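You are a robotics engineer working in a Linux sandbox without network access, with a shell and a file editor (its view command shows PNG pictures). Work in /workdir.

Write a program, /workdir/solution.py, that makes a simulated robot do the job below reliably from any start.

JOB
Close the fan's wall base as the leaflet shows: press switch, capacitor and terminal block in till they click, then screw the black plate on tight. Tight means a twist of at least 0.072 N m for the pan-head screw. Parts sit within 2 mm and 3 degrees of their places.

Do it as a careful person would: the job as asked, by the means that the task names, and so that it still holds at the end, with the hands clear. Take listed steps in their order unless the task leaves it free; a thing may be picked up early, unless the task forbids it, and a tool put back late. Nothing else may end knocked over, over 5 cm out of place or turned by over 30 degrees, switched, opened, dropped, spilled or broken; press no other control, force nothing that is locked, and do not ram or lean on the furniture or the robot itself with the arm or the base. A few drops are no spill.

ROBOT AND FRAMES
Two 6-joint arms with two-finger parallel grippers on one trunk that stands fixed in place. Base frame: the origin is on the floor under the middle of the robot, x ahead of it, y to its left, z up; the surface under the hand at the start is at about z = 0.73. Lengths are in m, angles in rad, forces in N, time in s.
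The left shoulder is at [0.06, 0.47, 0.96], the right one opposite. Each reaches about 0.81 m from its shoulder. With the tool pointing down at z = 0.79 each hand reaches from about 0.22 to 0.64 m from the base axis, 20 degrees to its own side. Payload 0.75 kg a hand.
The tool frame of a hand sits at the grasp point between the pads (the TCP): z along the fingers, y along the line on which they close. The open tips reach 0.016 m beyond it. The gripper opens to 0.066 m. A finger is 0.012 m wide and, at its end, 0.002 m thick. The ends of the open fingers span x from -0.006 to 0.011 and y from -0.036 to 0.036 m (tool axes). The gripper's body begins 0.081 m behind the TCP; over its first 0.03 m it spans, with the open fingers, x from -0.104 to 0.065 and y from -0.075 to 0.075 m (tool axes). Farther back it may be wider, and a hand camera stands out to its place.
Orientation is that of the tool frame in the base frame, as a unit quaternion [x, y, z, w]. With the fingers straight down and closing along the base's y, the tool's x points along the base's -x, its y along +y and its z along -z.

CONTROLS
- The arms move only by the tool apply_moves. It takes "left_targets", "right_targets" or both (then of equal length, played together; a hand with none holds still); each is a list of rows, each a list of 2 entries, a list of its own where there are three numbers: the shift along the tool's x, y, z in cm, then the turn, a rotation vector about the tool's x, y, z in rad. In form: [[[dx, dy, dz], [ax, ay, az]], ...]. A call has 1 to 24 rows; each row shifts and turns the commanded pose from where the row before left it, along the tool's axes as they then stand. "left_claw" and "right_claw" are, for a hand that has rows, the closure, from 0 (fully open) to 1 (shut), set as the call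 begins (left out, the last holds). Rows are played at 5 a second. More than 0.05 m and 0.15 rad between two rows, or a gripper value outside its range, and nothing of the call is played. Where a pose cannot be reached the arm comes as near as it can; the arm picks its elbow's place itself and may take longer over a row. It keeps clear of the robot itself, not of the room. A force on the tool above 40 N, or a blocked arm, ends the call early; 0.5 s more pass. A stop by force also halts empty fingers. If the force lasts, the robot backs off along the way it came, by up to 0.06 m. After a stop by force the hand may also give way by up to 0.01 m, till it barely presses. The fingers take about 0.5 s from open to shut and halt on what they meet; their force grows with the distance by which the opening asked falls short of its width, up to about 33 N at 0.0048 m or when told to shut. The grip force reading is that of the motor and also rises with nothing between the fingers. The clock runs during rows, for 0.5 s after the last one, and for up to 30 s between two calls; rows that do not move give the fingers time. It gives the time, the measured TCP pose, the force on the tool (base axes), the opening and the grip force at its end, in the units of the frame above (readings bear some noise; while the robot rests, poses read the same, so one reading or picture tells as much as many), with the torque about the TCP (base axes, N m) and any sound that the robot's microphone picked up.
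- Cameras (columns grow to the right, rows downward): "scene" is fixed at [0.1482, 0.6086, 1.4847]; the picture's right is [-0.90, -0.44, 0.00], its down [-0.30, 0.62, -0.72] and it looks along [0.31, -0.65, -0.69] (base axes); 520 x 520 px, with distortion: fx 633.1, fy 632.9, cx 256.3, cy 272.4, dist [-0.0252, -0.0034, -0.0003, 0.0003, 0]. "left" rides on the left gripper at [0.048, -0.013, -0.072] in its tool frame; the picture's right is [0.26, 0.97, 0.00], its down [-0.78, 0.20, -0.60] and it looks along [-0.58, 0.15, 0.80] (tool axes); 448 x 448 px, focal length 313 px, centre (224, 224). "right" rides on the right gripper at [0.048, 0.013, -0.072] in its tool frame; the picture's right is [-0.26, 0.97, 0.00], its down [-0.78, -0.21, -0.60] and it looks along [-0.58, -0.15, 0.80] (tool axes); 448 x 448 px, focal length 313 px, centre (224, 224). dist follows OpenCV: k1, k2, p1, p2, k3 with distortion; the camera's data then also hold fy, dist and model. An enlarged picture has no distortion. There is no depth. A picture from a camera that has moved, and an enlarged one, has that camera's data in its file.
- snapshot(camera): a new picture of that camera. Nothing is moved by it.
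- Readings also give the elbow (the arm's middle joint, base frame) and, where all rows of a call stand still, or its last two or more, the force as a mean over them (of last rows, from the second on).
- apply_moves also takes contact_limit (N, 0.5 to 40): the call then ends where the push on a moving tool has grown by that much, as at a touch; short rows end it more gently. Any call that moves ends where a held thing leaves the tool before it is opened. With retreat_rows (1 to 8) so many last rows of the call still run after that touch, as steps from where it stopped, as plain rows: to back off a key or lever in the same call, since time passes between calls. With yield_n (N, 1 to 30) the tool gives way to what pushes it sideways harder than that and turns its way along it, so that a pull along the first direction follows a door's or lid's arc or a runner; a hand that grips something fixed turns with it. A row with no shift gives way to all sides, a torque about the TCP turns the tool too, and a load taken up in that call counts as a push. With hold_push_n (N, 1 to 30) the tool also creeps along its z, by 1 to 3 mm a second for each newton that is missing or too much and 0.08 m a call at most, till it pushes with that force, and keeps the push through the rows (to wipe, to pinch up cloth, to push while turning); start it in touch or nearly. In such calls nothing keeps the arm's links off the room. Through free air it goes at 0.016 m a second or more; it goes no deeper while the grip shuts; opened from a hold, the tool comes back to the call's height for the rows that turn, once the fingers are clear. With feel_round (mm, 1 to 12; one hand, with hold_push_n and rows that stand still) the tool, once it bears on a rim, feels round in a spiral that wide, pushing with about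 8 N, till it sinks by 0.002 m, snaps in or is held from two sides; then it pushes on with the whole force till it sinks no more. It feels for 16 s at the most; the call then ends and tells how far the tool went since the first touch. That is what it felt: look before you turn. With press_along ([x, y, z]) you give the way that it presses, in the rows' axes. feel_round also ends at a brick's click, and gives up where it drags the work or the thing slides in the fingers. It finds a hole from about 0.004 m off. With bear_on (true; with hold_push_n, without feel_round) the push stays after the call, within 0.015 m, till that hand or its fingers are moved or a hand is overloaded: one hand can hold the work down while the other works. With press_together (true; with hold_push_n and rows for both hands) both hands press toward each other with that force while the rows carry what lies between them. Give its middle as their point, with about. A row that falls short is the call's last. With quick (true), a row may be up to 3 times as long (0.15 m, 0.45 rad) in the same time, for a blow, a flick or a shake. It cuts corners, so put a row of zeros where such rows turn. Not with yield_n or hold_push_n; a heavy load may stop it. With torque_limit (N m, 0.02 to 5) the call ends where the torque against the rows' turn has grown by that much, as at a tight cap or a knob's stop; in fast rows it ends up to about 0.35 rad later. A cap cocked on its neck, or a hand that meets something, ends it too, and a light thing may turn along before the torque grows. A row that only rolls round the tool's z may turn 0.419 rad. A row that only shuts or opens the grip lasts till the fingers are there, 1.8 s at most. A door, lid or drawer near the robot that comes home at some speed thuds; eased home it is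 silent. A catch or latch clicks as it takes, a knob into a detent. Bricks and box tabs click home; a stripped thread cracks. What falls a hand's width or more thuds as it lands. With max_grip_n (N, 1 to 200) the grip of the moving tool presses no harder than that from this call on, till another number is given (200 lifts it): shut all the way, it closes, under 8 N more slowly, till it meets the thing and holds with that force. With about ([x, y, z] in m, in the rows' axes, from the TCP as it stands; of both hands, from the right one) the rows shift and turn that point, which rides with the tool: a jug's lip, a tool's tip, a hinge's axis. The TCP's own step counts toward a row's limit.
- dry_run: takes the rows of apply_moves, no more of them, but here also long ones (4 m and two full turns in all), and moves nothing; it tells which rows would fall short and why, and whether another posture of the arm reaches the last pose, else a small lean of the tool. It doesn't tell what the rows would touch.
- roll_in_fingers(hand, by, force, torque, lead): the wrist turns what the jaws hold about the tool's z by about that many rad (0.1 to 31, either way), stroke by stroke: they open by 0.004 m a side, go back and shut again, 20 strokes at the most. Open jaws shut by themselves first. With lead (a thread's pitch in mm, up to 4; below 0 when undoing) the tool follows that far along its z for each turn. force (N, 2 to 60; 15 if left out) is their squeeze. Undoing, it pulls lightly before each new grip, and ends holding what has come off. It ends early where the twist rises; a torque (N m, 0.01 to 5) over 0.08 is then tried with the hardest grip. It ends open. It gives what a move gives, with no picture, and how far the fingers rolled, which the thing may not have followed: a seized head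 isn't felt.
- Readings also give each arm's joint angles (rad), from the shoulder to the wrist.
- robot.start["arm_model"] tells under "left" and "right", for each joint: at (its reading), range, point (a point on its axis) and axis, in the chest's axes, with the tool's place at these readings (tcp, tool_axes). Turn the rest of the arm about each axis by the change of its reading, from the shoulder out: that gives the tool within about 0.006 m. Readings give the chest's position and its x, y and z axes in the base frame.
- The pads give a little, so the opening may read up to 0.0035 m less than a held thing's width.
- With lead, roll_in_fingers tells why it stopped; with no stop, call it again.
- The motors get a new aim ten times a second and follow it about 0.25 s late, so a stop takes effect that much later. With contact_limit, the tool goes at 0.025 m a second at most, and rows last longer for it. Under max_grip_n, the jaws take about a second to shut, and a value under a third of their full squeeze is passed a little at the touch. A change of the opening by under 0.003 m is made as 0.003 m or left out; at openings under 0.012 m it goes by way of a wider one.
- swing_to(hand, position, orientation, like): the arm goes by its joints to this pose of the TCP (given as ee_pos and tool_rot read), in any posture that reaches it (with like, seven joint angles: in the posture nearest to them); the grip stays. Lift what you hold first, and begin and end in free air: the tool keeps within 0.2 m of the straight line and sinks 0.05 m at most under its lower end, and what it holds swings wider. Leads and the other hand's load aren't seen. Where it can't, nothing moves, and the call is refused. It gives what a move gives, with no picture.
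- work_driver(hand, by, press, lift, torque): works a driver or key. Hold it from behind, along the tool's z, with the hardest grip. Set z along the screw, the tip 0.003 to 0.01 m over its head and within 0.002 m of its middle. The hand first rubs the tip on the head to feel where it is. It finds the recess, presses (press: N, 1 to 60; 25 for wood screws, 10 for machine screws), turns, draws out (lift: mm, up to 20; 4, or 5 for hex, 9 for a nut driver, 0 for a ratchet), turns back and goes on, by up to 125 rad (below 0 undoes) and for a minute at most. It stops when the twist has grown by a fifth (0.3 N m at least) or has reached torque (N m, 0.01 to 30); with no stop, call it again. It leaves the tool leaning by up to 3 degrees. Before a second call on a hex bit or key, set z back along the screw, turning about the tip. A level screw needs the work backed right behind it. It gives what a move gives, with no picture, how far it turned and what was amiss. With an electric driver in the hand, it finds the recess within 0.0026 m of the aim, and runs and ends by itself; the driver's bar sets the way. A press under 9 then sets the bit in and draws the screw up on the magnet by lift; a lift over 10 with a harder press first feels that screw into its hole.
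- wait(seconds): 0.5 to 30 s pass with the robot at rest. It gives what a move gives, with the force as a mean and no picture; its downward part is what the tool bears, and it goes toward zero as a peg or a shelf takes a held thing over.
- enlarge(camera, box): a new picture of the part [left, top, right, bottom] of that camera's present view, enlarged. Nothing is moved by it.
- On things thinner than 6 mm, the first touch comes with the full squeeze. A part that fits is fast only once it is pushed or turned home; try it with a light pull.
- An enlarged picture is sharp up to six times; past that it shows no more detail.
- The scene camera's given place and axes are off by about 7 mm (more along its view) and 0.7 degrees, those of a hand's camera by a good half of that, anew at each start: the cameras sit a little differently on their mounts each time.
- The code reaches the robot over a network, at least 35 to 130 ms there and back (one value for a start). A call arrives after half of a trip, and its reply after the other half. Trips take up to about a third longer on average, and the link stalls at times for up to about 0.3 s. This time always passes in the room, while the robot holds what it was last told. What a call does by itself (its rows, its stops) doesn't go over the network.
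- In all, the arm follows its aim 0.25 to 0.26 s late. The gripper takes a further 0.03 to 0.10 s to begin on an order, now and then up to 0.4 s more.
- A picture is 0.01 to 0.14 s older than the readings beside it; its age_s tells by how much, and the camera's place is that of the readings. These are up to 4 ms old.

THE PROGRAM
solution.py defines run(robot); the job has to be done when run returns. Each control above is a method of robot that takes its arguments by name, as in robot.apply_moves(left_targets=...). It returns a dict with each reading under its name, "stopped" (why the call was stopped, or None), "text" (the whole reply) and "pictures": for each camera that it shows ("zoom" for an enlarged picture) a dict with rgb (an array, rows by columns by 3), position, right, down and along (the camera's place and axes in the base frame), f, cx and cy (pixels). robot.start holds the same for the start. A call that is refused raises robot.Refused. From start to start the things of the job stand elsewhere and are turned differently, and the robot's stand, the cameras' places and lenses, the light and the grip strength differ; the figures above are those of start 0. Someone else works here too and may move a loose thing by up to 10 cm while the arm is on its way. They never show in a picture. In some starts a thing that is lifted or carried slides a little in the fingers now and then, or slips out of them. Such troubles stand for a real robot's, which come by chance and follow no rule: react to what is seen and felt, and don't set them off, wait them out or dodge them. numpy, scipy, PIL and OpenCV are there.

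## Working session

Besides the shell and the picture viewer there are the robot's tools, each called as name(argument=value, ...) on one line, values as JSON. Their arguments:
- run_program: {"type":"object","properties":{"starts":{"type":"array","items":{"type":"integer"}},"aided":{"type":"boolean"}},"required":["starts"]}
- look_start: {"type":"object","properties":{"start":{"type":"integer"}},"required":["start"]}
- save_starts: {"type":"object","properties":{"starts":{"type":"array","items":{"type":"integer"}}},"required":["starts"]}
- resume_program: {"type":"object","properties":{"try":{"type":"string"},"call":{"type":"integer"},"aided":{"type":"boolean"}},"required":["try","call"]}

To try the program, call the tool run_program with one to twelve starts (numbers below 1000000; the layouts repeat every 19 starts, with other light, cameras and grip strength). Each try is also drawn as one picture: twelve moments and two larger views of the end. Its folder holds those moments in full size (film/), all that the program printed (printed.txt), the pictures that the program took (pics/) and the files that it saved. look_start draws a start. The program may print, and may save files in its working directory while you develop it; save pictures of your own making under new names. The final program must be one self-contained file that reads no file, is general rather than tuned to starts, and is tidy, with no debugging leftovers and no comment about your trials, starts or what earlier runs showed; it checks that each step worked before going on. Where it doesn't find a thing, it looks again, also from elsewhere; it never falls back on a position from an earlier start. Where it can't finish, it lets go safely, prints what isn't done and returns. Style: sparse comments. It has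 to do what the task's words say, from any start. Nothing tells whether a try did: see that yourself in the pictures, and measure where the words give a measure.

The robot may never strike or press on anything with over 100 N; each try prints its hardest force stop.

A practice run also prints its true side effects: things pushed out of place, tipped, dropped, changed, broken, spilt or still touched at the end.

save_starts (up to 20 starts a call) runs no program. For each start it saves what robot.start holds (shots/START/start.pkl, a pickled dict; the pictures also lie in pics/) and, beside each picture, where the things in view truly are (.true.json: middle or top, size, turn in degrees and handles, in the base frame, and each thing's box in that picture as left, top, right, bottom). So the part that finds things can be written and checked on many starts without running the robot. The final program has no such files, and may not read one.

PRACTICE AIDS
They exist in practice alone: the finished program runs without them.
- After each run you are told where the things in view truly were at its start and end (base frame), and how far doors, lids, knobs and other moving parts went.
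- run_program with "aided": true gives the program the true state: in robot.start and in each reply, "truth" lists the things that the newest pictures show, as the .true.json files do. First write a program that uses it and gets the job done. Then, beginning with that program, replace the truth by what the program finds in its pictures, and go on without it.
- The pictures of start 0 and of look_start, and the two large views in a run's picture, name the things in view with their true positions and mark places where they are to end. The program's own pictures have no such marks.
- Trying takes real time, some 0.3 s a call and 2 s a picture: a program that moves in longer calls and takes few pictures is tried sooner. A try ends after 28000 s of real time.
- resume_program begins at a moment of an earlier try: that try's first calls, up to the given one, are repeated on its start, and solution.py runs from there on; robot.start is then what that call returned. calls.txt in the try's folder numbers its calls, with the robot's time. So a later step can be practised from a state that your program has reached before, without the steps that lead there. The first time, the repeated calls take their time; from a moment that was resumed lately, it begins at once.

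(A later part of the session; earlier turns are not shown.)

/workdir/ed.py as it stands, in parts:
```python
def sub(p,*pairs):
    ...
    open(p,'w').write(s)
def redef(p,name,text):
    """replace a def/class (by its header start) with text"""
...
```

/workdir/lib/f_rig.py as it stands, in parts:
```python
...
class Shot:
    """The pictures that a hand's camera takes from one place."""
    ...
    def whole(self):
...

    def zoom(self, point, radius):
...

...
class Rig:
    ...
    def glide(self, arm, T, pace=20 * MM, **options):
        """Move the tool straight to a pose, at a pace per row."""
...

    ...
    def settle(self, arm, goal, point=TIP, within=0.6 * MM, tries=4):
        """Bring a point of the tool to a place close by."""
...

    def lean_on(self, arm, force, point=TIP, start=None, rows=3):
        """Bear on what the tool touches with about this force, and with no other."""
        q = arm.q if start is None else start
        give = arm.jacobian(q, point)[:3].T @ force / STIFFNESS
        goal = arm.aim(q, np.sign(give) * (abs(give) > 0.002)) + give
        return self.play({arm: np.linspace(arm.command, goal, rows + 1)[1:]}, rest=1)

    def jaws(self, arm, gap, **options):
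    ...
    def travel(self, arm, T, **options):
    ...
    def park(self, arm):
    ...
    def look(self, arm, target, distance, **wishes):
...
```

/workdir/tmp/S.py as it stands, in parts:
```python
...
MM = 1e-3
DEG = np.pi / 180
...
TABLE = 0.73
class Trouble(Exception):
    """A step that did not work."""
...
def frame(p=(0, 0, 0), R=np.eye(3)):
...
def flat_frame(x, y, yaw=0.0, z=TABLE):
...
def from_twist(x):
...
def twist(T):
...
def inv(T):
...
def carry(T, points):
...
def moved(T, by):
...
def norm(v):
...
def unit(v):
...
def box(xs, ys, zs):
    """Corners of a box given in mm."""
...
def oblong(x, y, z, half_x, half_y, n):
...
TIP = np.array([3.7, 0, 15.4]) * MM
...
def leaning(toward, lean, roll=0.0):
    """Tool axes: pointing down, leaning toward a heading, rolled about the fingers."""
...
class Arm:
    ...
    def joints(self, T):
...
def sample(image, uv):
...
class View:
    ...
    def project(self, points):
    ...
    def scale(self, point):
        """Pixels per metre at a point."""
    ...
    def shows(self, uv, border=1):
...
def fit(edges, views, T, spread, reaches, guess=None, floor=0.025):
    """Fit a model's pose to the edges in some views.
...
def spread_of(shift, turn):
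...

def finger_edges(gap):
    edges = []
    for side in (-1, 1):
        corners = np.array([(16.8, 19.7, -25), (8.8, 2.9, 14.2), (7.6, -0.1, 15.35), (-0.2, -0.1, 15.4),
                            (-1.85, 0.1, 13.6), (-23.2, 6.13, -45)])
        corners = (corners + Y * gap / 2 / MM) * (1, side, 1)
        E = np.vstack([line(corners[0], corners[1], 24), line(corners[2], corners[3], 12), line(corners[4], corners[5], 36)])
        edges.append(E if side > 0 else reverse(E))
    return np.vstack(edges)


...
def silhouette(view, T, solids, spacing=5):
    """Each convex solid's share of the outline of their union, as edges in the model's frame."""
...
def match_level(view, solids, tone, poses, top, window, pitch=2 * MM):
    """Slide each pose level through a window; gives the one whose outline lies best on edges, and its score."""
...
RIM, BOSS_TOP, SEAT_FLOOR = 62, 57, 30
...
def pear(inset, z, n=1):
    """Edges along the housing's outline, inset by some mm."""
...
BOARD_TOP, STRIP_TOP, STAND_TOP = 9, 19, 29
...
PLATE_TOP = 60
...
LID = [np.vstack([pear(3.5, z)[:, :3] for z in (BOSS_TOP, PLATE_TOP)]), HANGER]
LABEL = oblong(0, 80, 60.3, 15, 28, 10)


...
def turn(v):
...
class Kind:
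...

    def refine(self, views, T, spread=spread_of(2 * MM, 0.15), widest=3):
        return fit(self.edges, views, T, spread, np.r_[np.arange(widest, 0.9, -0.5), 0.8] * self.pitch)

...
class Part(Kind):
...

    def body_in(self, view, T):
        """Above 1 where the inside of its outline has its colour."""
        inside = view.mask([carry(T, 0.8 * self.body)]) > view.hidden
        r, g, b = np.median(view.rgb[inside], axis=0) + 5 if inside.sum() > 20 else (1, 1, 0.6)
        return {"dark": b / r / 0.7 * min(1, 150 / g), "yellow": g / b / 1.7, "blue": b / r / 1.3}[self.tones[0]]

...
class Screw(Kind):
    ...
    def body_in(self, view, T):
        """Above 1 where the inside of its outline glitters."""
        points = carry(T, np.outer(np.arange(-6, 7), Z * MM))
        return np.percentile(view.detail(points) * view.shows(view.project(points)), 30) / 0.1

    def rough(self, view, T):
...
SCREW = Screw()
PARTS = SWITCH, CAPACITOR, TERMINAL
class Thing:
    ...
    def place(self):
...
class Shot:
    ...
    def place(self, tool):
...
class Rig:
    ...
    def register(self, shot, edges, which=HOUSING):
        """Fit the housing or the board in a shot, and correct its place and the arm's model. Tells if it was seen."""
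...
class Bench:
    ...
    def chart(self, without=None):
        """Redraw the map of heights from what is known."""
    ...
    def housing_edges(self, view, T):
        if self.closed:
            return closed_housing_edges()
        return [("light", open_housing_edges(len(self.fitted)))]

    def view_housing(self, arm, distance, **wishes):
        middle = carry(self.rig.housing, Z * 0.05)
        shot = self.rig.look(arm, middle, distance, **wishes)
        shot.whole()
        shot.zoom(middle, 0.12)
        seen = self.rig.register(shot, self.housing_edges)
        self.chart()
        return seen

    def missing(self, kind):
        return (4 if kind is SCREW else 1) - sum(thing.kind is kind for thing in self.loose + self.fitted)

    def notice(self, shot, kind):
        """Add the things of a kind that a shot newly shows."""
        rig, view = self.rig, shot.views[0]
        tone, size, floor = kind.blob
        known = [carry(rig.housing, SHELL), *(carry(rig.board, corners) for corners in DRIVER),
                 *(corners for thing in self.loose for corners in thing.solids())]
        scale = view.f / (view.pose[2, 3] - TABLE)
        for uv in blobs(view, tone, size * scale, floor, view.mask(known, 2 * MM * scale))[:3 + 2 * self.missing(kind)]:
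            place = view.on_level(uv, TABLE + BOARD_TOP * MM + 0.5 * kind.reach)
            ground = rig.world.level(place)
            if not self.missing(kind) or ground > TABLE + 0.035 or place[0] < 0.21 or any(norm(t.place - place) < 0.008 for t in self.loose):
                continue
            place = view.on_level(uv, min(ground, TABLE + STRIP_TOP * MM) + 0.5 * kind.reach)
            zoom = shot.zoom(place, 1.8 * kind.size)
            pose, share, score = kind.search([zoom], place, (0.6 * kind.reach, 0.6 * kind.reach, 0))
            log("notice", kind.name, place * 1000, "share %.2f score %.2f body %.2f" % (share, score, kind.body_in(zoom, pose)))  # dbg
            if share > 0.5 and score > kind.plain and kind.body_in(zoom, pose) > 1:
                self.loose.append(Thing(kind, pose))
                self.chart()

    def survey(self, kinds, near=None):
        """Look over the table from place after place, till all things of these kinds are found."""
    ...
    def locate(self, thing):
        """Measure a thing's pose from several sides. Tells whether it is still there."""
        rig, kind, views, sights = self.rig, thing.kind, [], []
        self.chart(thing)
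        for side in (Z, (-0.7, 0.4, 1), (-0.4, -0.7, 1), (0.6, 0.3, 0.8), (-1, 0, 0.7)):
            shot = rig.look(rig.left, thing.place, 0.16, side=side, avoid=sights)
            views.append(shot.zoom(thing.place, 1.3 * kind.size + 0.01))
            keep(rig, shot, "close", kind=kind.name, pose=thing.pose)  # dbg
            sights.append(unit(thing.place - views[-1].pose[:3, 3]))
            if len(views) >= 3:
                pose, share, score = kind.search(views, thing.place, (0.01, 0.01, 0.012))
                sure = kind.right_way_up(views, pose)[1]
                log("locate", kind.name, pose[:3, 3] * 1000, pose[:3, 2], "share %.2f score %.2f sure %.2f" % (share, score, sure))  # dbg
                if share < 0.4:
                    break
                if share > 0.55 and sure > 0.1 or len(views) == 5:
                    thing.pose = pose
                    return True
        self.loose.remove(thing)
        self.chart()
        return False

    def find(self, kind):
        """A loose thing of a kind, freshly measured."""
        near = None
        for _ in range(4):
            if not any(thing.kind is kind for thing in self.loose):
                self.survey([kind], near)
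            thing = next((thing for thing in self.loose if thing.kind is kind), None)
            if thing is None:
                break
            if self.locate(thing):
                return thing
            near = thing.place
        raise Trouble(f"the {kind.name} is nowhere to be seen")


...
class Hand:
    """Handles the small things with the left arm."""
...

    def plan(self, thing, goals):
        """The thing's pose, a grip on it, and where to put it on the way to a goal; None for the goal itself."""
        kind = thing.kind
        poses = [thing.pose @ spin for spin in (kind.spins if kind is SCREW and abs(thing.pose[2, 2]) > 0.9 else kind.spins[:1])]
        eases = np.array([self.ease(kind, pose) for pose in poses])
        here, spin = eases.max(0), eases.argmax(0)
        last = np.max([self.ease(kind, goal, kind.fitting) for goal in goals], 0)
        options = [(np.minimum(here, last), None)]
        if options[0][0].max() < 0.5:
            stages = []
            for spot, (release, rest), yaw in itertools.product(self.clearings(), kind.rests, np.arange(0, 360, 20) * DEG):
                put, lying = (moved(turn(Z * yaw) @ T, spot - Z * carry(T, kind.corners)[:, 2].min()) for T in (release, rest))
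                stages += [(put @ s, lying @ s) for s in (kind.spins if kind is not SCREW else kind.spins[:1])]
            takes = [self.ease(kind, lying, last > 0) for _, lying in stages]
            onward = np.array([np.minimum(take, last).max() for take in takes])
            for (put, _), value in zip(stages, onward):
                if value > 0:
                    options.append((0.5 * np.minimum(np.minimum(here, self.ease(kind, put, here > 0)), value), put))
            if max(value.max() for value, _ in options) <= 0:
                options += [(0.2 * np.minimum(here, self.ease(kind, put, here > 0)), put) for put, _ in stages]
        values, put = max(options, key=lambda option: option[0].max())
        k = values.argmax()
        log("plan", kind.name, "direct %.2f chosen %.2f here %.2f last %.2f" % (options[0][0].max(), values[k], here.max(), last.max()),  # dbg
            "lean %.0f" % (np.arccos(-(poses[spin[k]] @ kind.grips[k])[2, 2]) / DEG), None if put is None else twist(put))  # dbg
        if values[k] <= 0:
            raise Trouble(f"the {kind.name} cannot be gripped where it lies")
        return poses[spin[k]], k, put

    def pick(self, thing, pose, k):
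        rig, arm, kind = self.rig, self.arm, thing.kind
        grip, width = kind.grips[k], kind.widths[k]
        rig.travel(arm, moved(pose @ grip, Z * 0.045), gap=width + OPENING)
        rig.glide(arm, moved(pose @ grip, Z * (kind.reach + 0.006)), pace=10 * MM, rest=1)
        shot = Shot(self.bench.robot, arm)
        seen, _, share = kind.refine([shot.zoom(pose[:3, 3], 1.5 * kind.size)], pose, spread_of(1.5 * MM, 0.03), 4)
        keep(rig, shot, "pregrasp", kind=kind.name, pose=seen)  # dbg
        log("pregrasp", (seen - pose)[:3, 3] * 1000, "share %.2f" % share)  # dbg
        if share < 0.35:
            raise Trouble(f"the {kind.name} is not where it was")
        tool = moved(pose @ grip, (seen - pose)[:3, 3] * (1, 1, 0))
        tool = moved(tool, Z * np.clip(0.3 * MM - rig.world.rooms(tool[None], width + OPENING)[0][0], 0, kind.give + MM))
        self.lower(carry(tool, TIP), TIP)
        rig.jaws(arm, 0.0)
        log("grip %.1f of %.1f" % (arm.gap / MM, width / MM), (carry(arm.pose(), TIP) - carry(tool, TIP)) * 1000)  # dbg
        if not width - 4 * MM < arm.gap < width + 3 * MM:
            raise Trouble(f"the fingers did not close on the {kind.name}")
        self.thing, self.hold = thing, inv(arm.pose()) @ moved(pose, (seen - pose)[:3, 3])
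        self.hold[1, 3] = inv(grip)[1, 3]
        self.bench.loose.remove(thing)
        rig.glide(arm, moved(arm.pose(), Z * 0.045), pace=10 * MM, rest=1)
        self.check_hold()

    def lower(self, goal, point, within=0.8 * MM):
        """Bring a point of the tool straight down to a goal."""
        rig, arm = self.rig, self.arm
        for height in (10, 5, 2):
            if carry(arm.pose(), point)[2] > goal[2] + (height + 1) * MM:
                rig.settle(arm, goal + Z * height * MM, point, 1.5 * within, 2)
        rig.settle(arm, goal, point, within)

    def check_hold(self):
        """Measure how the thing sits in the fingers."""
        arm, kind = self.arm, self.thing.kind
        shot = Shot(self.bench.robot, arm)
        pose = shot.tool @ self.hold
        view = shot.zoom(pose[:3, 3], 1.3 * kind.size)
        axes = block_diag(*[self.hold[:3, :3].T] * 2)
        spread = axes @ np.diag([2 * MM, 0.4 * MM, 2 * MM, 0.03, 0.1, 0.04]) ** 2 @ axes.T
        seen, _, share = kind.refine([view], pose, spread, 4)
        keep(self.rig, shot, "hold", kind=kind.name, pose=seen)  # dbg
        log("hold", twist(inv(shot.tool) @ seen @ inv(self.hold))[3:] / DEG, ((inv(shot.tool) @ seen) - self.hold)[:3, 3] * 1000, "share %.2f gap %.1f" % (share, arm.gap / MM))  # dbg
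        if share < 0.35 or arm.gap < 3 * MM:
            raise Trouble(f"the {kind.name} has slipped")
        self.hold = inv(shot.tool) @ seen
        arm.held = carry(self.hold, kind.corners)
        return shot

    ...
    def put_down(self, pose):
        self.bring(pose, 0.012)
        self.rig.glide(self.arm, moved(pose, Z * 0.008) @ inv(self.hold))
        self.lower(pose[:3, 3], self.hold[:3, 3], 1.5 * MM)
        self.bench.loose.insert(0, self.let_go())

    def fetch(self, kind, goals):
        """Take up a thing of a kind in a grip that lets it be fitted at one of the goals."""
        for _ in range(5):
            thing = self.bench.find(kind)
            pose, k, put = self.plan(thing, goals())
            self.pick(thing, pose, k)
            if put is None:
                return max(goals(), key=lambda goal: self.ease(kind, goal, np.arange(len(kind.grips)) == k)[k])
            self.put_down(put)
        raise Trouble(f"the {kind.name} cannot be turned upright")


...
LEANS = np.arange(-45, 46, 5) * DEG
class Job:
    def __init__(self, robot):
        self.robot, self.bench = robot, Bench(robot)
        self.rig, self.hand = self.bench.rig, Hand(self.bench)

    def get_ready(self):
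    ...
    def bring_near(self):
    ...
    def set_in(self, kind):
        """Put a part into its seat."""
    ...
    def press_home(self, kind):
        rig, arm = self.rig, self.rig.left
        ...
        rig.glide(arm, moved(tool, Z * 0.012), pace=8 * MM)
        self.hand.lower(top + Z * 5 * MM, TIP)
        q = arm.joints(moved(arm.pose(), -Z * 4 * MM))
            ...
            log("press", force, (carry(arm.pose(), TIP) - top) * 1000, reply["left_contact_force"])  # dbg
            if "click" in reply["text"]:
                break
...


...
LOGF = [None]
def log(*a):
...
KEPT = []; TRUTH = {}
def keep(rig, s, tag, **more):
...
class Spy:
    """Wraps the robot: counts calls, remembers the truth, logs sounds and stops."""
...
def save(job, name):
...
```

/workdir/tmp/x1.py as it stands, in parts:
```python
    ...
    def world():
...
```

run_program(starts=[12], aided=true)

```text
start 12: the program ran to its end; ended at 246 s after 137 calls; force stops 0; side effects: none; picture: runs/020_start12/film.png
truly, at the start (base frame, m): black hanger plate middle [0.563, -0.353, 0.748], turned -90.0 degrees; rotary switch block middle [0.599, 0.154, 0.761], turned 50.0 degrees; plug-in capacitor middle [0.651, 0.237, 0.746], turned 73.0 degrees; terminal block middle [0.553, 0.341, 0.747], turned 9.0 degrees; pan-head screw middle [0.478, 0.106, 0.742], turned -168.0 degrees; pan-head screw middle [0.661, 0.09, 0.738], turned 21.0 degrees; pan-head screw middle [0.63, 0.307, 0.742], turned -28.0 degrees; pan-head screw middle [0.53, 0.123, 0.742], turned -171.0 degrees; green screwdriver middle [0.501, 0.247, 0.754], turned -90.0 degrees; open base housing middle [0.563, -0.054, 0.769], turned -90.0 degrees; cradle board middle [0.563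, -0.058, 0.749], turned -90.0 degrees
truly, at the end (base frame, m): black hanger plate middle [0.416, -0.284, 0.748], turned -91.0 degrees; rotary switch block middle [0.455, 0.23, 0.755], turned 66.0 degrees; plug-in capacitor middle [0.519, 0.303, 0.746], turned 72.0 degrees; terminal block middle [0.424, 0.41, 0.747], turned 7.0 degrees; pan-head screw middle [0.539, 0.079, 0.733], turned 85.0 degrees; pan-head screw middle [0.5, 0.374, 0.742], turned -28.0 degrees; green screwdriver middle [0.368, 0.317, 0.754], turned -92.0 degrees; blue shorts middle [0.802, 0.333, 0.763], its own corners (two of the hem, then the upper outer ends) [[0.854, 0.324, 0.731], [0.849, 0.441, 0.731], [0.741, 0.455, 0.733], [0.714, 0.306, 0.733]], the middle of its top edge [0.786, 0.411, 0.731], 18% lying open
```

```bash
cd /workdir; sed -n '/dragged/,$p' runs/020_start12/out.txt | grep -v "^blobs\|^register" | cut -c1-200 | head -150
```

```text
dragged [[ 0.41  0.02 -0.04]
 [ 0.41  0.02 -0.04]] 75 152.5
notice switch [440.01 234.18 751.85] share 0.89 score 0.39 body 0.96
notice switch [336.83 176.2  751.85] share 0.11 score 0.15 body 0.85
notice switch [319.99 238.72 742.85] share 0.23 score 0.16 body 0.79
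notice capacitor [510.31 291.97 750.29] share 0.93 score 0.56 body 2.10
notice terminal block [440.07 235.36 751.09] share 0.52 score 0.32 body 0.75
notice screw [434.9  227.9  743.35] share 0.57 score 0.44 body 0.66
notice screw [446.47 243.   743.35] share 0.52 score 0.36 body 0.56
notice screw [335.58 173.22 743.35] share 0.79 score 0.45 body 3.33
notice screw [494.48 376.54 743.35] share 0.76 score 0.37 body 3.30
notice screw [390.19 187.49 743.35] share 0.72 score 0.40 body 3.21
notice screw [467.56 249.02 743.35] share 0.48 score 0.26 body 0.66
notice screw [508.75 193.66 743.35] share 0.43 score 0.25 body 0.59
notice screw [332.75 321.19 743.35] share 0.36 score 0.28 body 0.00
notice switch [426.62 411.72 751.85] share 0.36 score 0.18 body 1.92
notice switch [439.31 226.34 751.85] share 0.84 score 0.30 body 0.95
notice switch [553.28 543.01 742.85] share 0.53 score 0.28 body 2.49
notice terminal block [414.   410.89 751.09] share 0.94 score 0.56 body 1.02
notice screw [490.94 590.81 734.35] share 0.65 score 0.39 body 2.23
checkpoint surveyed call 97 time 163.8
locate switch [536.8  554.28 730.06] [-0.03 -0.78  0.62] share 0.34 score 0.17 sure 0.07
notice switch [689.86 393.94 742.85] share 0.36 score 0.27 body 2.16
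notice switch [397.13 567.83 742.85] share 0.64 score 0.28 body 1.13
locate switch [394.57 564.41 730.42] [-0.07 -0.34  0.94] share 0.32 score 0.15 sure 0.03
notice switch [248.61 587.69 742.85] share 0.83 score 0.31 body 1.14
locate switch [263.08 577.82 741.16] [-0.01  0.03 -1.  ] share 0.32 score 0.15 sure 0.05
notice switch [251.86 564.82 742.85] share 0.34 score 0.18 body 0.97
notice switch [336.12 601.29 742.85] share 0.08 score 0.28 body 0.86
notice switch [427.95 547.03 742.85] share 0.76 score 0.33 body 1.90
locate switch [443.08 559.83 749.25] [ 0.01  0.1  -1.  ] share 0.38 score 0.17 sure 0.05
Traceback (most recent call last):
  File "solution.py", line 1565, in run
    job.set_in(kind);
    ~~~~~~~~~~^^^^^^
  File "solution.py", line 1467, in set_in
    goal = inv(rig.housing) @ hand.fetch(kind, lambda: [moved(rig.housing @ kind.seat @ spin, Z * 3 * MM) for spin in kind.spins])
                              ~~~~~~~~~~^^^^^^^^^^^^^^^^^^^^^^^^^^^^^^^^^^^^^^^^^^^^^^^^^^^^^^^^^^^^^^^^^^^^^^^^^^^^^^^^^^^^^^^^^^
  File "solution.py", line 1393, in fetch
    thing = self.bench.find(kind)
  File "solution.py", line 1245, in find
    raise Trouble(f"the {kind.name} is nowhere to be seen")
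<run_path>.Trouble: the switch is nowhere to be seen

end 137 245.6
```

```bash
cd /workdir; python - <<'E'
from ed import *
sub('g_bench.py','''        seen = self.rig.register(shot, self.housing_edges)
''','''        seen = self.rig.register(shot, self.housing_edges)
        if seen and arm.white.min() == 1:
            view = shot.views[-1]
            uv = view.project(carry(self.rig.housing, box((-32, -26, 26, 32), range(-30, 70, 5), (21,))))
            colour = np.median(sample(view.rgb, uv[view.shows(uv)]), axis=0)
            arm.white = colour / colour.mean()
            log("white", arm.white, colour)  # dbg
''',
'''            if not self.missing(kind) or ground > TABLE + 0.035 or place[0] < 0.21 or any(norm(t.place - place) < 0.008 for t in self.loose):
                continue
''','''            on_table = place[0] > 0.21 and place[1] < self.home[1, 3] + 0.57
            if not (self.missing(kind) and (on_table or ground > TABLE + MM) and ground < TABLE + 0.035):
                continue
''')
E
python mk.py tmp/x4.py; OUT=tmp/S.py python mk.py
```

```text
(no output)
```

run_program(starts=[12], aided=true)

```text
start 12: the program ran to its end; ended at 526 s after 315 calls; force stops 0; side effects: none; picture: runs/021_start12/film.png
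truly, at the start (base frame, m): black hanger plate middle [0.563, -0.353, 0.748], turned -90.0 degrees; rotary switch block middle [0.599, 0.154, 0.761], turned 50.0 degrees; plug-in capacitor middle [0.651, 0.237, 0.746], turned 73.0 degrees; terminal block middle [0.553, 0.341, 0.747], turned 9.0 degrees; pan-head screw middle [0.478, 0.106, 0.742], turned -168.0 degrees; pan-head screw middle [0.661, 0.09, 0.738], turned 21.0 degrees; pan-head screw middle [0.63, 0.307, 0.742], turned -28.0 degrees; pan-head screw middle [0.53, 0.123, 0.742], turned -171.0 degrees; green screwdriver middle [0.501, 0.247, 0.754], turned -90.0 degrees; open base housing middle [0.563, -0.054, 0.769], turned -90.0 degrees; cradle board middle [0.563, -0.058, 0.749], turned -90.0 degrees
truly, at the end (base frame, m): black hanger plate middle [0.409, -0.287, 0.748], turned -93.0 degrees; rotary switch block middle [0.428, 0.083, 0.763], turned 175.0 degrees; plug-in capacitor middle [0.504, 0.282, 0.746], turned 150.0 degrees; terminal block middle [0.441, 0.406, 0.747], turned 5.0 degrees; pan-head screw middle [0.349, 0.176, 0.742], turned -173.0 degrees; pan-head screw middle [0.515, 0.367, 0.742], turned -30.0 degrees; pan-head screw middle [0.402, 0.19, 0.742], turned -176.0 degrees; green screwdriver middle [0.381, 0.315, 0.754], turned -94.0 degrees; open base housing middle [0.423, 0.012, 0.769], turned -94.0 degrees; cradle board middle [0.424, 0.007, 0.749], turned -94.0 degrees; blue shorts middle [0.802, 0.333, 0.763], its own corners (two of the hem, then the upper outer ends) [[0.854, 0.324, 0.731], [0.849, 0.441, 0.731], [0.741, 0.455, 0.733], [0.714, 0.306, 0.733]], the middle of its top edge [0.786, 0.411, 0.731], 18% lying open
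```

```bash
cd /workdir; grep white runs/021_start12/out.txt; sed -n '/dragged/,$p' runs/021_start12/out.txt | grep -v "^blobs\|^register" | cut -c1-200 | head -150
```

```text
white [0.99 1.   1.02] [160.97 162.52 165.89]
white [1.09 1.01 0.9 ] [119.86 110.47  98.08]
dragged [[ 0.42  0.02 -0.08]
 [ 0.42  0.02 -0.07]] 75 150.6
notice switch [450.53 230.81 751.85] share 0.90 score 0.38 body 1.12
notice capacitor [523.32 284.47 750.29] share 0.90 score 0.59 body 1.90
notice screw [510.26 369.38 743.35] share 0.75 score 0.39 body 3.50
notice screw [344.26 171.42 743.35] share 0.94 score 0.45 body 3.36
notice screw [398.14 184.41 743.35] share 0.81 score 0.42 body 3.26
notice screw [517.1  188.28 743.35] share 0.30 score 0.21 body 0.50
notice screw [482.21 424.56 743.35] share 0.00 score 0.27 body 0.00
notice screw [479.34 241.99 743.35] share 0.57 score 0.28 body 0.60
notice screw [474.2  249.61 743.35] share 0.24 score 0.23 body 0.25
notice screw [345.57 298.35 743.35] share 0.41 score 0.27 body 0.15
notice terminal block [431.23 406.57 751.09] share 0.86 score 0.51 body 1.58
notice screw [683.95 392.24 734.35] share 0.80 score 0.37 body 0.00
notice screw [441.69 284.39 753.35] share 0.72 score 0.38 body 1.37
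checkpoint surveyed call 102 time 180.8
locate switch [455.29 223.9  758.97] [-0.59  0.36  0.72] share 0.74 score 0.30 sure 0.37
plan switch direct 0.92 chosen 0.92 here 1.00 last 1.00 lean 15 None
pregrasp [ 0.42 -0.49 -1.28] share 0.91
grip 32.9 of 33.6 [-0.27  0.29 -0.59]
hold [0.29 0.79 0.42] [ 0.13 -0.27 -0.65] share 0.96 gap 32.9
hold [0.2  1.74 0.23] [ 0.16 -0.05  0.05] share 0.91 gap 32.9
down [ 0.3  60.29 60.49]
down [ 0.9  59.28 56.17]
down [-0.04 60.39 50.06]
down [-0.2  60.49 45.06]
down [-0.12 60.15 39.58]
lean 3 [-1.55 60.67 36.72]
lean 6 [-0.88 60.52 35.53]
lean 9 [-0.61 60.64 31.71]
press 3 [-0.01  0.19  1.81] [2.3, -2.6, 9.3]
press 6 [-0.05  0.33  1.84] [-0.6, 0.9, 9.4]
press 9 [0.08 0.29 1.72] [-3.9, 4.4, 10.7]
press 12 [-0.13  0.42  1.72] [-5.4, 4.6, 11.9]
press 15 [-0.04  0.23  1.64] [1.7, -0.2, 15.6]
press 18 [0.05 0.24 1.55] [0.2, 0.5, 17.1]
press 21 [-0.05  0.26  1.55] [-4.7, 4.5, 19.3]
  [162 apply_moves t=274] heard: snap
press 24 [-0.05  0.63  0.5 ] [4.2, -4.3, 21.7]
press 27 [-0.05  0.63  0.5 ] [0.7, -3.0, 23.1]
press 30 [-0.04  0.62  0.41] [1.6, -2.5, 24.6]
press 33 [-0.04  0.67  0.4 ] [-3.6, 3.5, 25.5]
press 36 [-0.04  0.67  0.4 ] [-0.9, 0.2, 27.2]
press 39 [0.02 0.65 0.31] [-0.8, 0.3, 30.0]
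press 42 [-0.06  0.66  0.31] [0.3, -0.2, 31.3]
press 45 [0.03 0.57 0.23] [5.3, -5.6, 34.8]
press 48 [0.03 0.57 0.23] [7.1, -7.2, 35.9]
done switch 172 284.7
locate capacitor [526.88 292.23 744.9 ] [ 0.93 -0.37  0.05] share 0.85 score 0.53 sure 0.65
plan capacitor direct -0.90 chosen 0.41 here 1.00 last 1.00 lean 14 [ 0.5   0.28  0.75 -0.82  1.41  0.82]
pregrasp [ 0.64 -0.94 -1.4 ] share 0.82
grip 35.2 of 35.8 [-1.55  0.38 -0.58]
hold [-2.02  8.06  0.82] [0.47 0.04 0.11] share 0.94 gap 35.2
hold [-1.48  1.16 -0.66] [ 0.16  0.05 -0.39] share 1.00 gap 35.2
locate capacitor [498.99 279.69 744.86] [ 0.51  0.86 -0.01] share 0.86 score 0.55 sure 0.56
plan capacitor direct 0.19 chosen 0.41 here 1.00 last 1.00 lean 20 [ 0.5   0.28  0.75 -0.82  1.41  0.82]
pregrasp [ 0.65  1.21 -1.78] share 0.95
grip 35.2 of 35.8 [ 0.18  1.15 -0.2 ]
hold [ 1.67  3.48 -1.71] [-0.91 -0.22 -0.95] share 0.97 gap 35.2
hold [0.56 0.43 0.1 ] [ 0.03 -0.02 -0.17] share 1.00 gap 35.2
locate capacitor [499.48 280.26 745.27] [ 0.5   0.87 -0.05] share 0.79 score 0.55 sure 0.51
plan capacitor direct 0.19 chosen 0.41 here 1.00 last 1.00 lean 32 [ 0.5   0.28  0.75 -0.82  1.41  0.82]
pregrasp [ 1.04  0.7  -1.39] share 1.00
grip 35.2 of 35.8 [-0.    0.01  0.39]
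hold [ 0.76 -0.24 -2.  ] [-0.39 -0.18 -0.6 ] share 1.00 gap 35.2
hold [ 0.26  0.2  -0.  ] [ 0.02 -0.05 -0.13] share 1.00 gap 35.2
locate capacitor [500.38 278.11 744.95] [ 0.52  0.85 -0.01] share 0.79 score 0.53 sure 0.55
plan capacitor direct 0.31 chosen 0.41 here 1.00 last 1.00 lean 20 [ 0.5   0.28  0.75 -0.82  1.41  0.82]
pregrasp [ 0.62  1.31 -1.64] share 0.99
grip 35.2 of 35.8 [ 0.34 -0.11  0.27]
hold [ 1.29  3.37 -1.93] [ 0.22 -0.19 -0.85] share 0.97 gap 35.2
hold [0.63 0.74 0.16] [ 0.11 -0.05 -0.33] share 0.98 gap 35.2
locate capacitor [498.24 279.93 744.91] [ 0.51  0.86 -0.  ] share 0.74 score 0.56 sure 0.55
plan capacitor direct 0.29 chosen 0.41 here 1.00 last 1.00 lean 20 [ 0.5   0.28  0.75 -0.82  1.41  0.82]
pregrasp [ 0.79  1.24 -1.75] share 0.92
grip 35.2 of 35.8 [ 2.68 -1.55  2.74]
hold [ 1.57  3.83 -2.02] [-0.8  -0.23 -1.64] share 0.97 gap 35.2
hold [0.7  0.49 0.17] [ 0.08 -0.08 -0.27] share 0.98 gap 35.2
Traceback (most recent call last):
  File "solution.py", line 1572, in run
    job.set_in(kind);
    ~~~~~~~~~~^^^^^^
  File "solution.py", line 1474, in set_in
    goal = inv(rig.housing) @ hand.fetch(kind, lambda: [moved(rig.housing @ kind.seat @ spin, Z * 3 * MM) for spin in kind.spins])
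                              ~~~~~~~~~~^^^^^^^^^^^^^^^^^^^^^^^^^^^^^^^^^^^^^^^^^^^^^^^^^^^^^^^^^^^^^^^^^^^^^^^^^^^^^^^^^^^^^^^^^^
  File "solution.py", line 1406, in fetch
    raise Trouble(f"the {kind.name} cannot be turned upright")
<run_path>.Trouble: the capacitor cannot be turned upright

end 315 525.5
```

```bash
cd /workdir
python - <<'E'
from ed import *
sub('d_types.py','''    def body_in(self, view, T):
        """Above 1 where the inside of its outline has its colour."""''','''    def at_rest(self, T):
        k = abs(T[2, :3]).argmax()
        return np.eye(3)[k] * np.sign(T[2, k])

    def body_in(self, view, T):
        """Above 1 where the inside of its outline has its colour."""''',
'''    def body_in(self, view, T):
        """Above 1 where the inside of its outline glitters."""''','''    def at_rest(self, T):
        return -Z if T[2, 2] < -0.9 else unit(T[2, :3] * (1, 1, 0)) * np.sin(78 * DEG) + Z * np.cos(78 * DEG)

    def body_in(self, view, T):
        """Above 1 where the inside of its outline glitters."""''',
"30) / 0.1\n","30) / 0.17\n",
'b / r / 0.7 * min','b / r / 0.66 * min','b / r / 1.3}','b / r / 1.2}')
sub('g_bench.py','''                    thing.pose = pose
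''','''                    thing.pose = self.grounded(kind, pose)
''','''    def find(self''','''    def grounded(self, kind, pose):
        """A measured pose, made to rest on what lies under it."""
        tilt = np.cross(kind.at_rest(pose), pose[2, :3])
        if norm(tilt) < 5 * DEG:
            pose = pose @ turn(tilt)
        corners = carry(pose, kind.corners)
        gaps = corners[:, 2] - self.rig.world.level(corners)
        gaps = gaps[abs(gaps) < 4 * MM]
        log("grounded", norm(tilt) / DEG, gaps.min() / MM if len(gaps) else None)  # dbg
        return moved(pose, -Z * gaps.min()) if len(gaps) else pose

    def find(self''')
sub('h_hand.py',"def plan(self, thing, goals):","def plan(self, thing, goals, content):",
"        if options[0][0].max() < 0.5:","        if options[0][0].max() < content:",
"        for _ in range(5):\n","        for content in (0.5, 0.15, 0.02, 0.02, 0.02):\n","self.plan(thing, goals())","self.plan(thing, goals(), content)",
'''seen, _, share = kind.refine([shot.zoom(pose[:3, 3], 1.5 * kind.size)], pose, spread_of(1.5 * MM, 0.03), 4)''',
'''spread = spread_along(pose, np.eye(4), (2 * MM, 2 * MM, 0.8 * MM, 0.01, 0.01, 0.03))
        seen, _, share = kind.refine([shot.zoom(pose[:3, 3], 1.5 * kind.size)], pose, spread, 4 * MM)''',
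'''        axes = block_diag(*[self.hold[:3, :3].T] * 2)
        spread = axes @ np.diag([2 * MM, 0.4 * MM, 2 * MM, 0.03, 0.1, 0.04]) ** 2 @ axes.T
        seen, _, share = kind.refine([view], pose, spread, 4)''','''        spread = spread_along(pose, shot.tool, (2 * MM, 0.4 * MM, 2 * MM, 0.03, 0.1, 0.04))
        seen, _, share = kind.refine([view], pose, spread, 4 * MM)''',
"        self.lower(carry(tool, TIP), TIP)\n","        rig.lower(arm, carry(tool, TIP))\n","self.lower(pose[:3, 3], self.hold","self.rig.lower(self.arm, pose[:3, 3], self.hold")
redef('h_hand.py','def lower','')
sub('d_types.py',"spread=spread_of(2 * MM, 0.15), widest=3):","spread=spread_of(2 * MM, 0.15), widest=None):",
"np.r_[np.arange(widest, 0.9, -0.5), 0.8] * self.pitch)","np.geomspace(widest or 3 * self.pitch, 0.8 * self.pitch, 7))")
sub('c_vision.py','def finger_edges(gap):','''def spread_along(T, axes, sigmas):
    """The spread of a pose, given along the axes of another frame."""
    R = block_diag(*[T[:3, :3].T @ axes[:3, :3]] * 2)
    return R @ np.diag(sigmas) ** 2 @ R.T


def finger_edges(gap):''')
sub('f_rig.py','    def lean_on(','''    def lower(self, arm, goal, point=TIP, within=0.8 * MM):
        """Bring a point of the tool straight down to a goal."""
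        for height in (22, 16, 10, 5, 2):
            if carry(arm.pose(), point)[2] > goal[2] + (height + 2) * MM:
                self.settle(arm, goal + Z * height * MM, point, within * (1.2 + height / 10), 2)
        self.settle(arm, goal, point, within)

    def lean_on(''')
sub('d_things.py','''LABEL = oblong(0, 80, 60.3, 15, 28, 10)
''','''LID_EDGES = [("dark", pear(3.5, PLATE_TOP, 2)), ("light", oblong(0, 80, 60.3, 15, 28, 12))]
CLOSED_EDGES = [("light", pear(0, RIM, 2)), ("dark", pear(3.1, RIM - 1.2, 2)), LID_EDGES[1]]
''')
sub('g_bench.py',"return closed_housing_edges()","return CLOSED_EDGES")
sub('j_job.py','self.hand.lower(top + Z * 5 * MM, TIP)','rig.lower(arm, top + Z * 5 * MM)','if "click" in reply["text"]','if "snap" in reply["text"]')
E
cat > lib/i_plate.py <<'E'
# The plate, which the right arm handles. Its frame is the housing's once it is in place.

PLATE_MIDDLE = Z * PLATE_TOP * MM


def plate_edges(view, T):
    return [("dark", silhouette(view, T, LID, 5 * MM * view.scale(carry(T, PLATE_MIDDLE)))[0]), LID_EDGES[1]]


def fit_plate(views, T, sigmas, widest):
    """Fit the plate, whose spread is given about its middle."""
    lever = np.eye(6)
    lever[:3, 3:] = np.cross(PLATE_MIDDLE, np.eye(3)).T
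    return fit(plate_edges, views, T, lever @ np.diag(sigmas) ** 2 @ lever.T, np.geomspace(widest, 0.7 * MM, 8))


class Plate:
    def __init__(self, bench):
        self.bench, self.rig, self.arm = bench, bench.rig, bench.rig.right
        self.pose = None

    def spot(self, near, distance):
        """Look for the plate about a place."""
        shot = self.rig.look(self.arm, near, distance)
        view = shot.whole()
        level = TABLE + (BOARD_TOP - BOSS_TOP) * MM
        poses = [flat_frame(*near[:2], yaw, level) for yaw in np.arange(0, 360, 5) * DEG]
        guess, score = match_level(view, LID[:1], "dark", poses, PLATE_TOP * MM, 0.12, 3 * MM)
        pose, _, share = fit_plate([view], guess, (0.005, 0.005, 0.003, 0.03, 0.03, 0.05), 8 * MM)
        keep(self.rig, shot, "plate", pose=pose)  # dbg
        log("plate spot", twist(pose), "score %.2f share %.2f" % (score, share))  # dbg
        return pose if share > 0.55 else None

    def locate(self):
        rig = self.rig
        places = [carry(rig.board, (x, y, 0.012)) for x, y in ((-0.03, -0.28), (-0.1, -0.22), (0.06, -0.3), (-0.08, -0.38))]
        if self.pose is not None:
            places.insert(0, carry(self.pose, PLATE_MIDDLE))
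        for place in places:
            pose, views = self.spot(place, 0.3), []
            if pose is not None:
                for side in ((-0.5, -0.5, 1), (0.3, 0.6, 1)):
                    shot = rig.look(self.arm, carry(pose, PLATE_MIDDLE), 0.24, side=side)
                    views.append(shot.whole())
                pose, _, share = fit_plate(views, pose, (0.004, 0.004, 0.004, 0.05, 0.05, 0.02), 4 * MM)
                log("plate", twist(pose) * 1000, "share %.2f" % share)  # dbg
                if share > 0.55:
                    self.pose = pose
                    return
        raise Trouble("the plate is nowhere to be seen")

    def grip_for(self, poses):
        """The grip on the hanger that suits these poses of the plate best."""
        grips = np.array([frame(np.array([0, 10, 65]) * MM, leaning(np.pi / 2, lean, roll)) @ frame(-TIP)
                          for lean in LEANS[2:-2] for roll in (0, np.pi)])
        slack = np.min([self.arm.slack(moved(pose @ grips, Z * rise)) for pose in poses for rise in (0, 0.07)], 0)
        room = np.min([self.rig.world.room(pose @ grips, 0.045) for pose in poses], 0)
        ease = np.where((slack > 0.03) & (room > 0), np.minimum(slack, 0.2) + 0.2 * grips[:, 2, 2] ** 2, -1)
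        return grips[ease.argmax()] if ease.max() > 0 else None

    def check_hold(self, hold):
        shot = Shot(self.bench.robot, self.arm)
        pose, _, share = fit_plate([shot.whole()], shot.tool @ hold, (MM, 2 * MM, MM, 0.05, 0.015, 0.02), 5 * MM)
        keep(self.rig, shot, "platehold", pose=pose)  # dbg
        log("plate hold", twist(inv(shot.tool @ hold) @ pose) * 1000, "share %.2f gap %.1f" % (share, self.arm.gap / MM))  # dbg
        if share < 0.5 or not 0.025 < self.arm.gap < 0.034:
            raise Trouble("the plate has slipped")
        self.arm.held = carry(inv(shot.tool) @ pose, LID[0][::4, :3])
        return inv(shot.tool) @ pose

    def pick(self, grip):
        rig, arm = self.rig, self.arm
        rig.travel(arm, moved(self.pose @ grip, Z * 0.05), gap=0.045)
        rig.glide(arm, moved(self.pose @ grip, Z * 0.018), pace=10 * MM, rest=1)
        pose, _, share = fit_plate([Shot(self.bench.robot, arm).whole()], self.pose, (2 * MM, 2 * MM, MM, 0.01, 0.01, 0.015), 4 * MM)
        log("plate pregrasp", twist(inv(self.pose) @ pose) * 1000, share)  # dbg
        if share < 0.5:
            raise Trouble("the plate is not where it was")
        rig.lower(arm, carry(pose @ grip, TIP), within=1.2 * MM)
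        rig.jaws(arm, 0.0)
        hold = inv(arm.pose()) @ pose
        rig.glide(arm, moved(arm.pose(), Z * 0.07), pace=10 * MM, rest=1)
        return self.check_hold(hold)

    def lay_on(self):
        rig, arm = self.rig, self.arm
        self.locate()
        grip = self.grip_for([self.pose, rig.housing])
        if grip is None:
            raise Trouble("the plate cannot be gripped where it lies")
        hold = self.pick(grip)
        rig.travel(arm, moved(rig.housing, Z * 0.04) @ inv(hold))
        hold = self.check_hold(hold)
        middle = carry(hold, PLATE_MIDDLE)
        for _ in range(4):
            rig.glide(arm, moved(rig.housing, Z * 0.02) @ inv(hold))
            rig.glide(arm, moved(rig.housing, Z * 0.012) @ inv(hold), pace=4 * MM, rest=1)
            off = twist(inv(rig.housing) @ arm.pose() @ hold)
            log("plate hover", off * 1000)  # dbg
            if abs(off[5]) < 0.007 and norm(off[3:5]) < 0.015:
                break
        rig.lower(arm, carry(rig.housing, PLATE_MIDDLE + Z * 4 * MM), middle, 0.6 * MM)
        log("plate low", twist(inv(rig.housing) @ arm.pose() @ hold) * 1000)  # dbg
        seated = arm.joints(rig.housing @ inv(hold))
        for force in (2, 5, 8, 1):
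            rig.lean_on(arm, -Z * force, middle, seated, 2)
            log("plate lean", force, twist(inv(rig.housing) @ arm.pose() @ hold) * 1000)  # dbg
        rig.jaws(arm, 0.045)
        arm.held, self.pose = None, rig.housing
        rig.glide(arm, moved(arm.pose(), Z * 0.05), pace=10 * MM)
        self.bench.closed = True
        self.bench.chart()
E
python - <<'E'
from ed import *
sub('j_job.py','self.rig, self.hand = self.bench.rig, Hand(self.bench)','self.rig, self.hand, self.plate = self.bench.rig, Hand(self.bench), Plate(self.bench)')
E
cat > tmp/x4.py <<'E'
def run(robot):
    LOGF[0]=open('out.txt','w'); robot=Spy(robot); job=Job(robot); rig=job.rig
    try:
        job.get_ready(); job.bring_near(); log('dragged',rig.places,robot.n,robot.time)
        job.bench.survey((*PARTS,SCREW)); save(job,'surveyed')
        for kind in PARTS:
            job.set_in(kind); job.press_home(kind); log('done',kind.name,robot.n,robot.time)
        P=carry(rig.housing,Z*.04); s=rig.look(rig.left,P,.2,side=(-.6,.3,1)); s.zoom(P,.1); keep(rig,s,'set')
        rig.park(rig.left); save(job,'parts')
        job.bench.view_housing(rig.right,.22); job.plate.lay_on()
        for side in (Z,(-1,-.3,1)):
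            job.bench.view_housing(rig.right,.24,side=side)
        save(job,'plate')
    except Exception:
        import traceback; log(traceback.format_exc())
    finally:
        pickle.dump(KEPT,open('log.pkl','wb')); log('end',robot.n,robot.time)
E
python mk.py tmp/x4.py; OUT=tmp/S.py python mk.py; python - <<'E'
import sys; sys.path.insert(0,'/workdir/tmp')
from S import *
lever = np.eye(6); lever[:3, 3:] = np.cross(PLATE_MIDDLE, np.eye(3)).T
x=lever@np.array([0,0,0,.01,.02,0]); print(carry(from_twist(x),PLATE_MIDDLE)*1000)
E
```

```text
[-0.    0.   59.99]
```

run_program(starts=[12], aided=true)

```text
start 12: the program ran to its end; ended at 686 s after 389 calls; force stops 0; side effects: none; picture: runs/022_start12/film.png
truly, at the start (base frame, m): black hanger plate middle [0.563, -0.353, 0.748], turned -90.0 degrees; rotary switch block middle [0.599, 0.154, 0.761], turned 50.0 degrees; plug-in capacitor middle [0.651, 0.237, 0.746], turned 73.0 degrees; terminal block middle [0.553, 0.341, 0.747], turned 9.0 degrees; pan-head screw middle [0.478, 0.106, 0.742], turned -168.0 degrees; pan-head screw middle [0.661, 0.09, 0.738], turned 21.0 degrees; pan-head screw middle [0.63, 0.307, 0.742], turned -28.0 degrees; pan-head screw middle [0.53, 0.123, 0.742], turned -171.0 degrees; green screwdriver middle [0.501, 0.247, 0.754], turned -90.0 degrees; open base housing middle [0.563, -0.054, 0.769], turned -90.0 degrees; cradle board middle [0.563, -0.058, 0.749], turned -90.0 degrees
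truly, at the end (base frame, m): black hanger plate middle [0.423, 0.024, 0.796], turned -93.0 degrees; rotary switch block middle [0.426, 0.084, 0.763], turned -93.0 degrees; plug-in capacitor middle [0.424, 0.03, 0.773], turned 87.0 degrees; pan-head screw middle [0.346, 0.177, 0.742], turned -171.0 degrees; pan-head screw middle [0.529, 0.076, 0.733], turned -47.0 degrees; pan-head screw middle [0.51, 0.37, 0.742], turned -10.0 degrees; pan-head screw middle [0.398, 0.191, 0.742], turned -174.0 degrees; open base housing middle [0.422, 0.013, 0.769], turned -93.0 degrees; cradle board middle [0.422, 0.009, 0.749], turned -93.0 degrees; green screwdriver middle [0.376, 0.317, 0.754], turned -93.0 degrees
```

```bash
cd /workdir; sed -n '/surveyed/,$p' runs/022_start12/out.txt | grep -v "^blobs\|^notice\|^down" | cut -c1-200 | head -150
```

```text
checkpoint surveyed call 106 time 187.2
locate switch [452.13 225.81 758.86] [-0.59  0.37  0.72] share 0.74 score 0.31 sure 0.37
grounded 39.898 -1.934
plan switch direct 0.92 chosen 0.92 here 1.00 last 1.00 lean 15 None
pregrasp [ 0.13 -0.19 -1.08] share 0.72
grip 32.9 of 33.6 [-0.4   0.4  -0.74]
hold [ 0.17 -1.63  0.27] [ 0.26 -0.2   0.87] share 0.97 gap 32.9
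hold [0.09 0.44 0.13] [ 0.01 -0.06  0.01] share 0.94 gap 32.9
lean 3 [ 0.43 60.37 35.8 ]
lean 6 [-0.48 61.45 30.97]
lean 9 [ 0.15 61.02 30.36]
press 3 [ 0.36 -0.99  1.87] [-0.8, 3.3, 8.4]
press 6 [ 0.57 -1.23  1.76] [0.8, 0.2, 12.8]
press 9 [ 0.58 -1.24  1.61] [-2.8, 1.4, 13.5]
press 12 [ 0.57 -1.24  1.52] [-1.7, 1.8, 15.8]
press 15 [ 0.58 -1.53  1.32] [-3.7, 2.4, 16.9]
  [158 apply_moves t=275] heard: snap
press 18 [ 0.55 -0.62  0.52] [1.6, -1.2, 20.2]
done switch 160 277.4
locate capacitor [521.34 294.51 745.41] [ 0.93 -0.36  0.04] share 0.74 score 0.54 sure 0.63
grounded 6.392 -2.811
plan capacitor direct -0.90 chosen 0.47 here 1.00 last 1.00 lean 46 [ 0.5   0.28  0.76  1.29 -1.08 -1.08]
pregrasp [-0.39  0.22 -1.11] share 0.63
grip 22.9 of 23.8 [1.14 1.62 0.65]
hold [ 0.09 -3.33 -1.29] [-3.42 -0.02  1.28] share 0.73 gap 22.9
hold [ 0.03 -0.79 -0.11] [0.   0.02 0.04] share 0.96 gap 22.9
locate capacitor [501.16 280.44 755.17] [-0.98 -0.2  -0.03] share 0.76 score 0.56 sure 0.07
locate capacitor [501.06 280.6  755.3 ] [-0.98 -0.21 -0.03] share 0.66 score 0.56 sure 0.07
locate capacitor [500.89 281.16 755.56] [-0.96 -0.28 -0.02] share 0.66 score 0.55 sure 0.10
grounded 1.41 -1.338
plan capacitor direct 0.95 chosen 0.95 here 1.00 last 1.00 lean 50 None
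pregrasp [ 1.57 -0.47 -1.17] share 0.97
grip 12.9 of 13.8 [ 0.7  -0.04 -0.35]
hold [-0.47 -2.04 -0.56] [-0.59  0.02  0.07] share 0.89 gap 12.9
hold [-1.03  4.4  -1.18] [0.22 0.22 0.11] share 0.88 gap 12.9
lean 3 [ 0.22  6.21 35.36]
lean 6 [ 0.15  5.96 33.29]
lean 9 [ 0.42  6.03 31.77]
press 3 [ 2.47 -0.32  4.53] [0.4, 0.9, 8.4]
press 6 [ 2.5  -0.01  4.09] [-6.3, 8.8, 11.1]
press 9 [3.92 1.09 1.8 ] [-4.8, 6.3, 10.4]
  [245 apply_moves t=433] heard: snap
press 12 [3.72 0.57 1.27] [5.9, -6.6, 12.3]
done capacitor 247 435.6
locate terminal block [430.   405.21 746.19] [ 0.09 -0.99  0.05] share 0.87 score 0.49 sure 0.93
grounded 3.054 -0.814
plan terminal block direct -0.90 chosen 0.44 here 1.00 last 1.00 lean 45 [ 0.5   0.28  0.76  1.29 -1.08 -1.08]
pregrasp [-0.84  0.48 -0.79] share 0.80
grip 20.7 of 22.0 [ 0.81 -0.08  0.43]
hold [-1.52  6.75 -2.12] [-0.98  0.42  2.98] share 0.75 gap 20.7
hold [-0.27 -5.91  0.4 ] [ 0.24 -0.36 -2.23] share 0.86 gap 20.7
locate terminal block [500.86 280.77 758.34] [-0.99 -0.12 -0.01] share 0.88 score 0.58 sure 0.32
grounded 1.153 -0.661
plan terminal block direct 0.88 chosen 0.88 here 1.00 last 1.00 lean 45 None
pregrasp [ 0.26  0.11 -0.78] share 0.96
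grip 15.2 of 16.0 [ 0.37 -0.9  -0.72]
hold [-1.28  0.19 -1.02] [0.34 0.33 0.2 ] share 0.96 gap 15.2
hold [ 0.64  5.07 -0.31] [ 0.5  -0.15  1.66] share 0.90 gap 15.2
lean 3 [ -1.18 -47.59  32.88]
lean 6 [ -2.06 -47.32  30.86]
lean 9 [ -1.97 -47.33  29.87]
press 3 [-0.32  0.36  1.05] [-4.2, 4.3, 5.5]
press 6 [-0.35  0.48  0.96] [-2.5, 3.4, 6.4]
press 9 [-0.36  0.48  0.88] [-6.2, 7.1, 9.2]
press 12 [-0.22  0.43  0.82] [-1.7, 0.9, 10.8]
press 15 [-0.32  0.44  0.74] [-4.5, 5.0, 13.9]
press 18 [-0.34  0.36  0.65] [-2.5, 1.6, 15.0]
press 21 [-0.33  0.25  0.51] [-2.5, 2.4, 16.8]
  [335 apply_moves t=598] heard: snap
press 24 [ 0.07 -0.15 -0.42] [1.6, -2.4, 19.0]
done terminal block 337 600.4
checkpoint parts call 341 time 610.6
register right 0 unsure 0.9 share 0.97 odd 3.4
plate spot [ 0.4  -0.29  0.68  0.    0.01 -0.06] score 0.71 share 1.00
plate [ 396.92 -289.13  682.54    2.59    4.12  -58.37] share 1.00
plate pregrasp [-0.11  0.45 -0.35 -0.73  2.85 -0.71] 1.0
plate hold [-0.87 -0.21  0.48 -3.93  1.73  4.69] share 1.00 gap 27.4
plate hold [-0.01  0.02  0.01  0.33  0.04  0.22] share 1.00 gap 27.4
plate hover [-0.65  1.48 11.39  2.72  1.75  2.21]
plate low [-1.17  0.64  4.37  8.86  5.53  5.97]
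plate lean 2 [-0.59 -0.61  0.93 -0.78  2.    1.09]
plate lean 5 [-0.54 -0.46  0.85 -1.23  2.49  3.33]
plate lean 8 [-0.65 -0.71  0.91 -4.54  4.69  4.16]
plate lean 1 [ 0.17  0.08  2.43 -3.86  2.38  5.29]
register right 0 unsure 0.9 share 0.87 odd 2.5
register right 0 unsure 0.9 share 0.75 odd 2.5
checkpoint plate call 389 time 685.9
end 389 685.9
```

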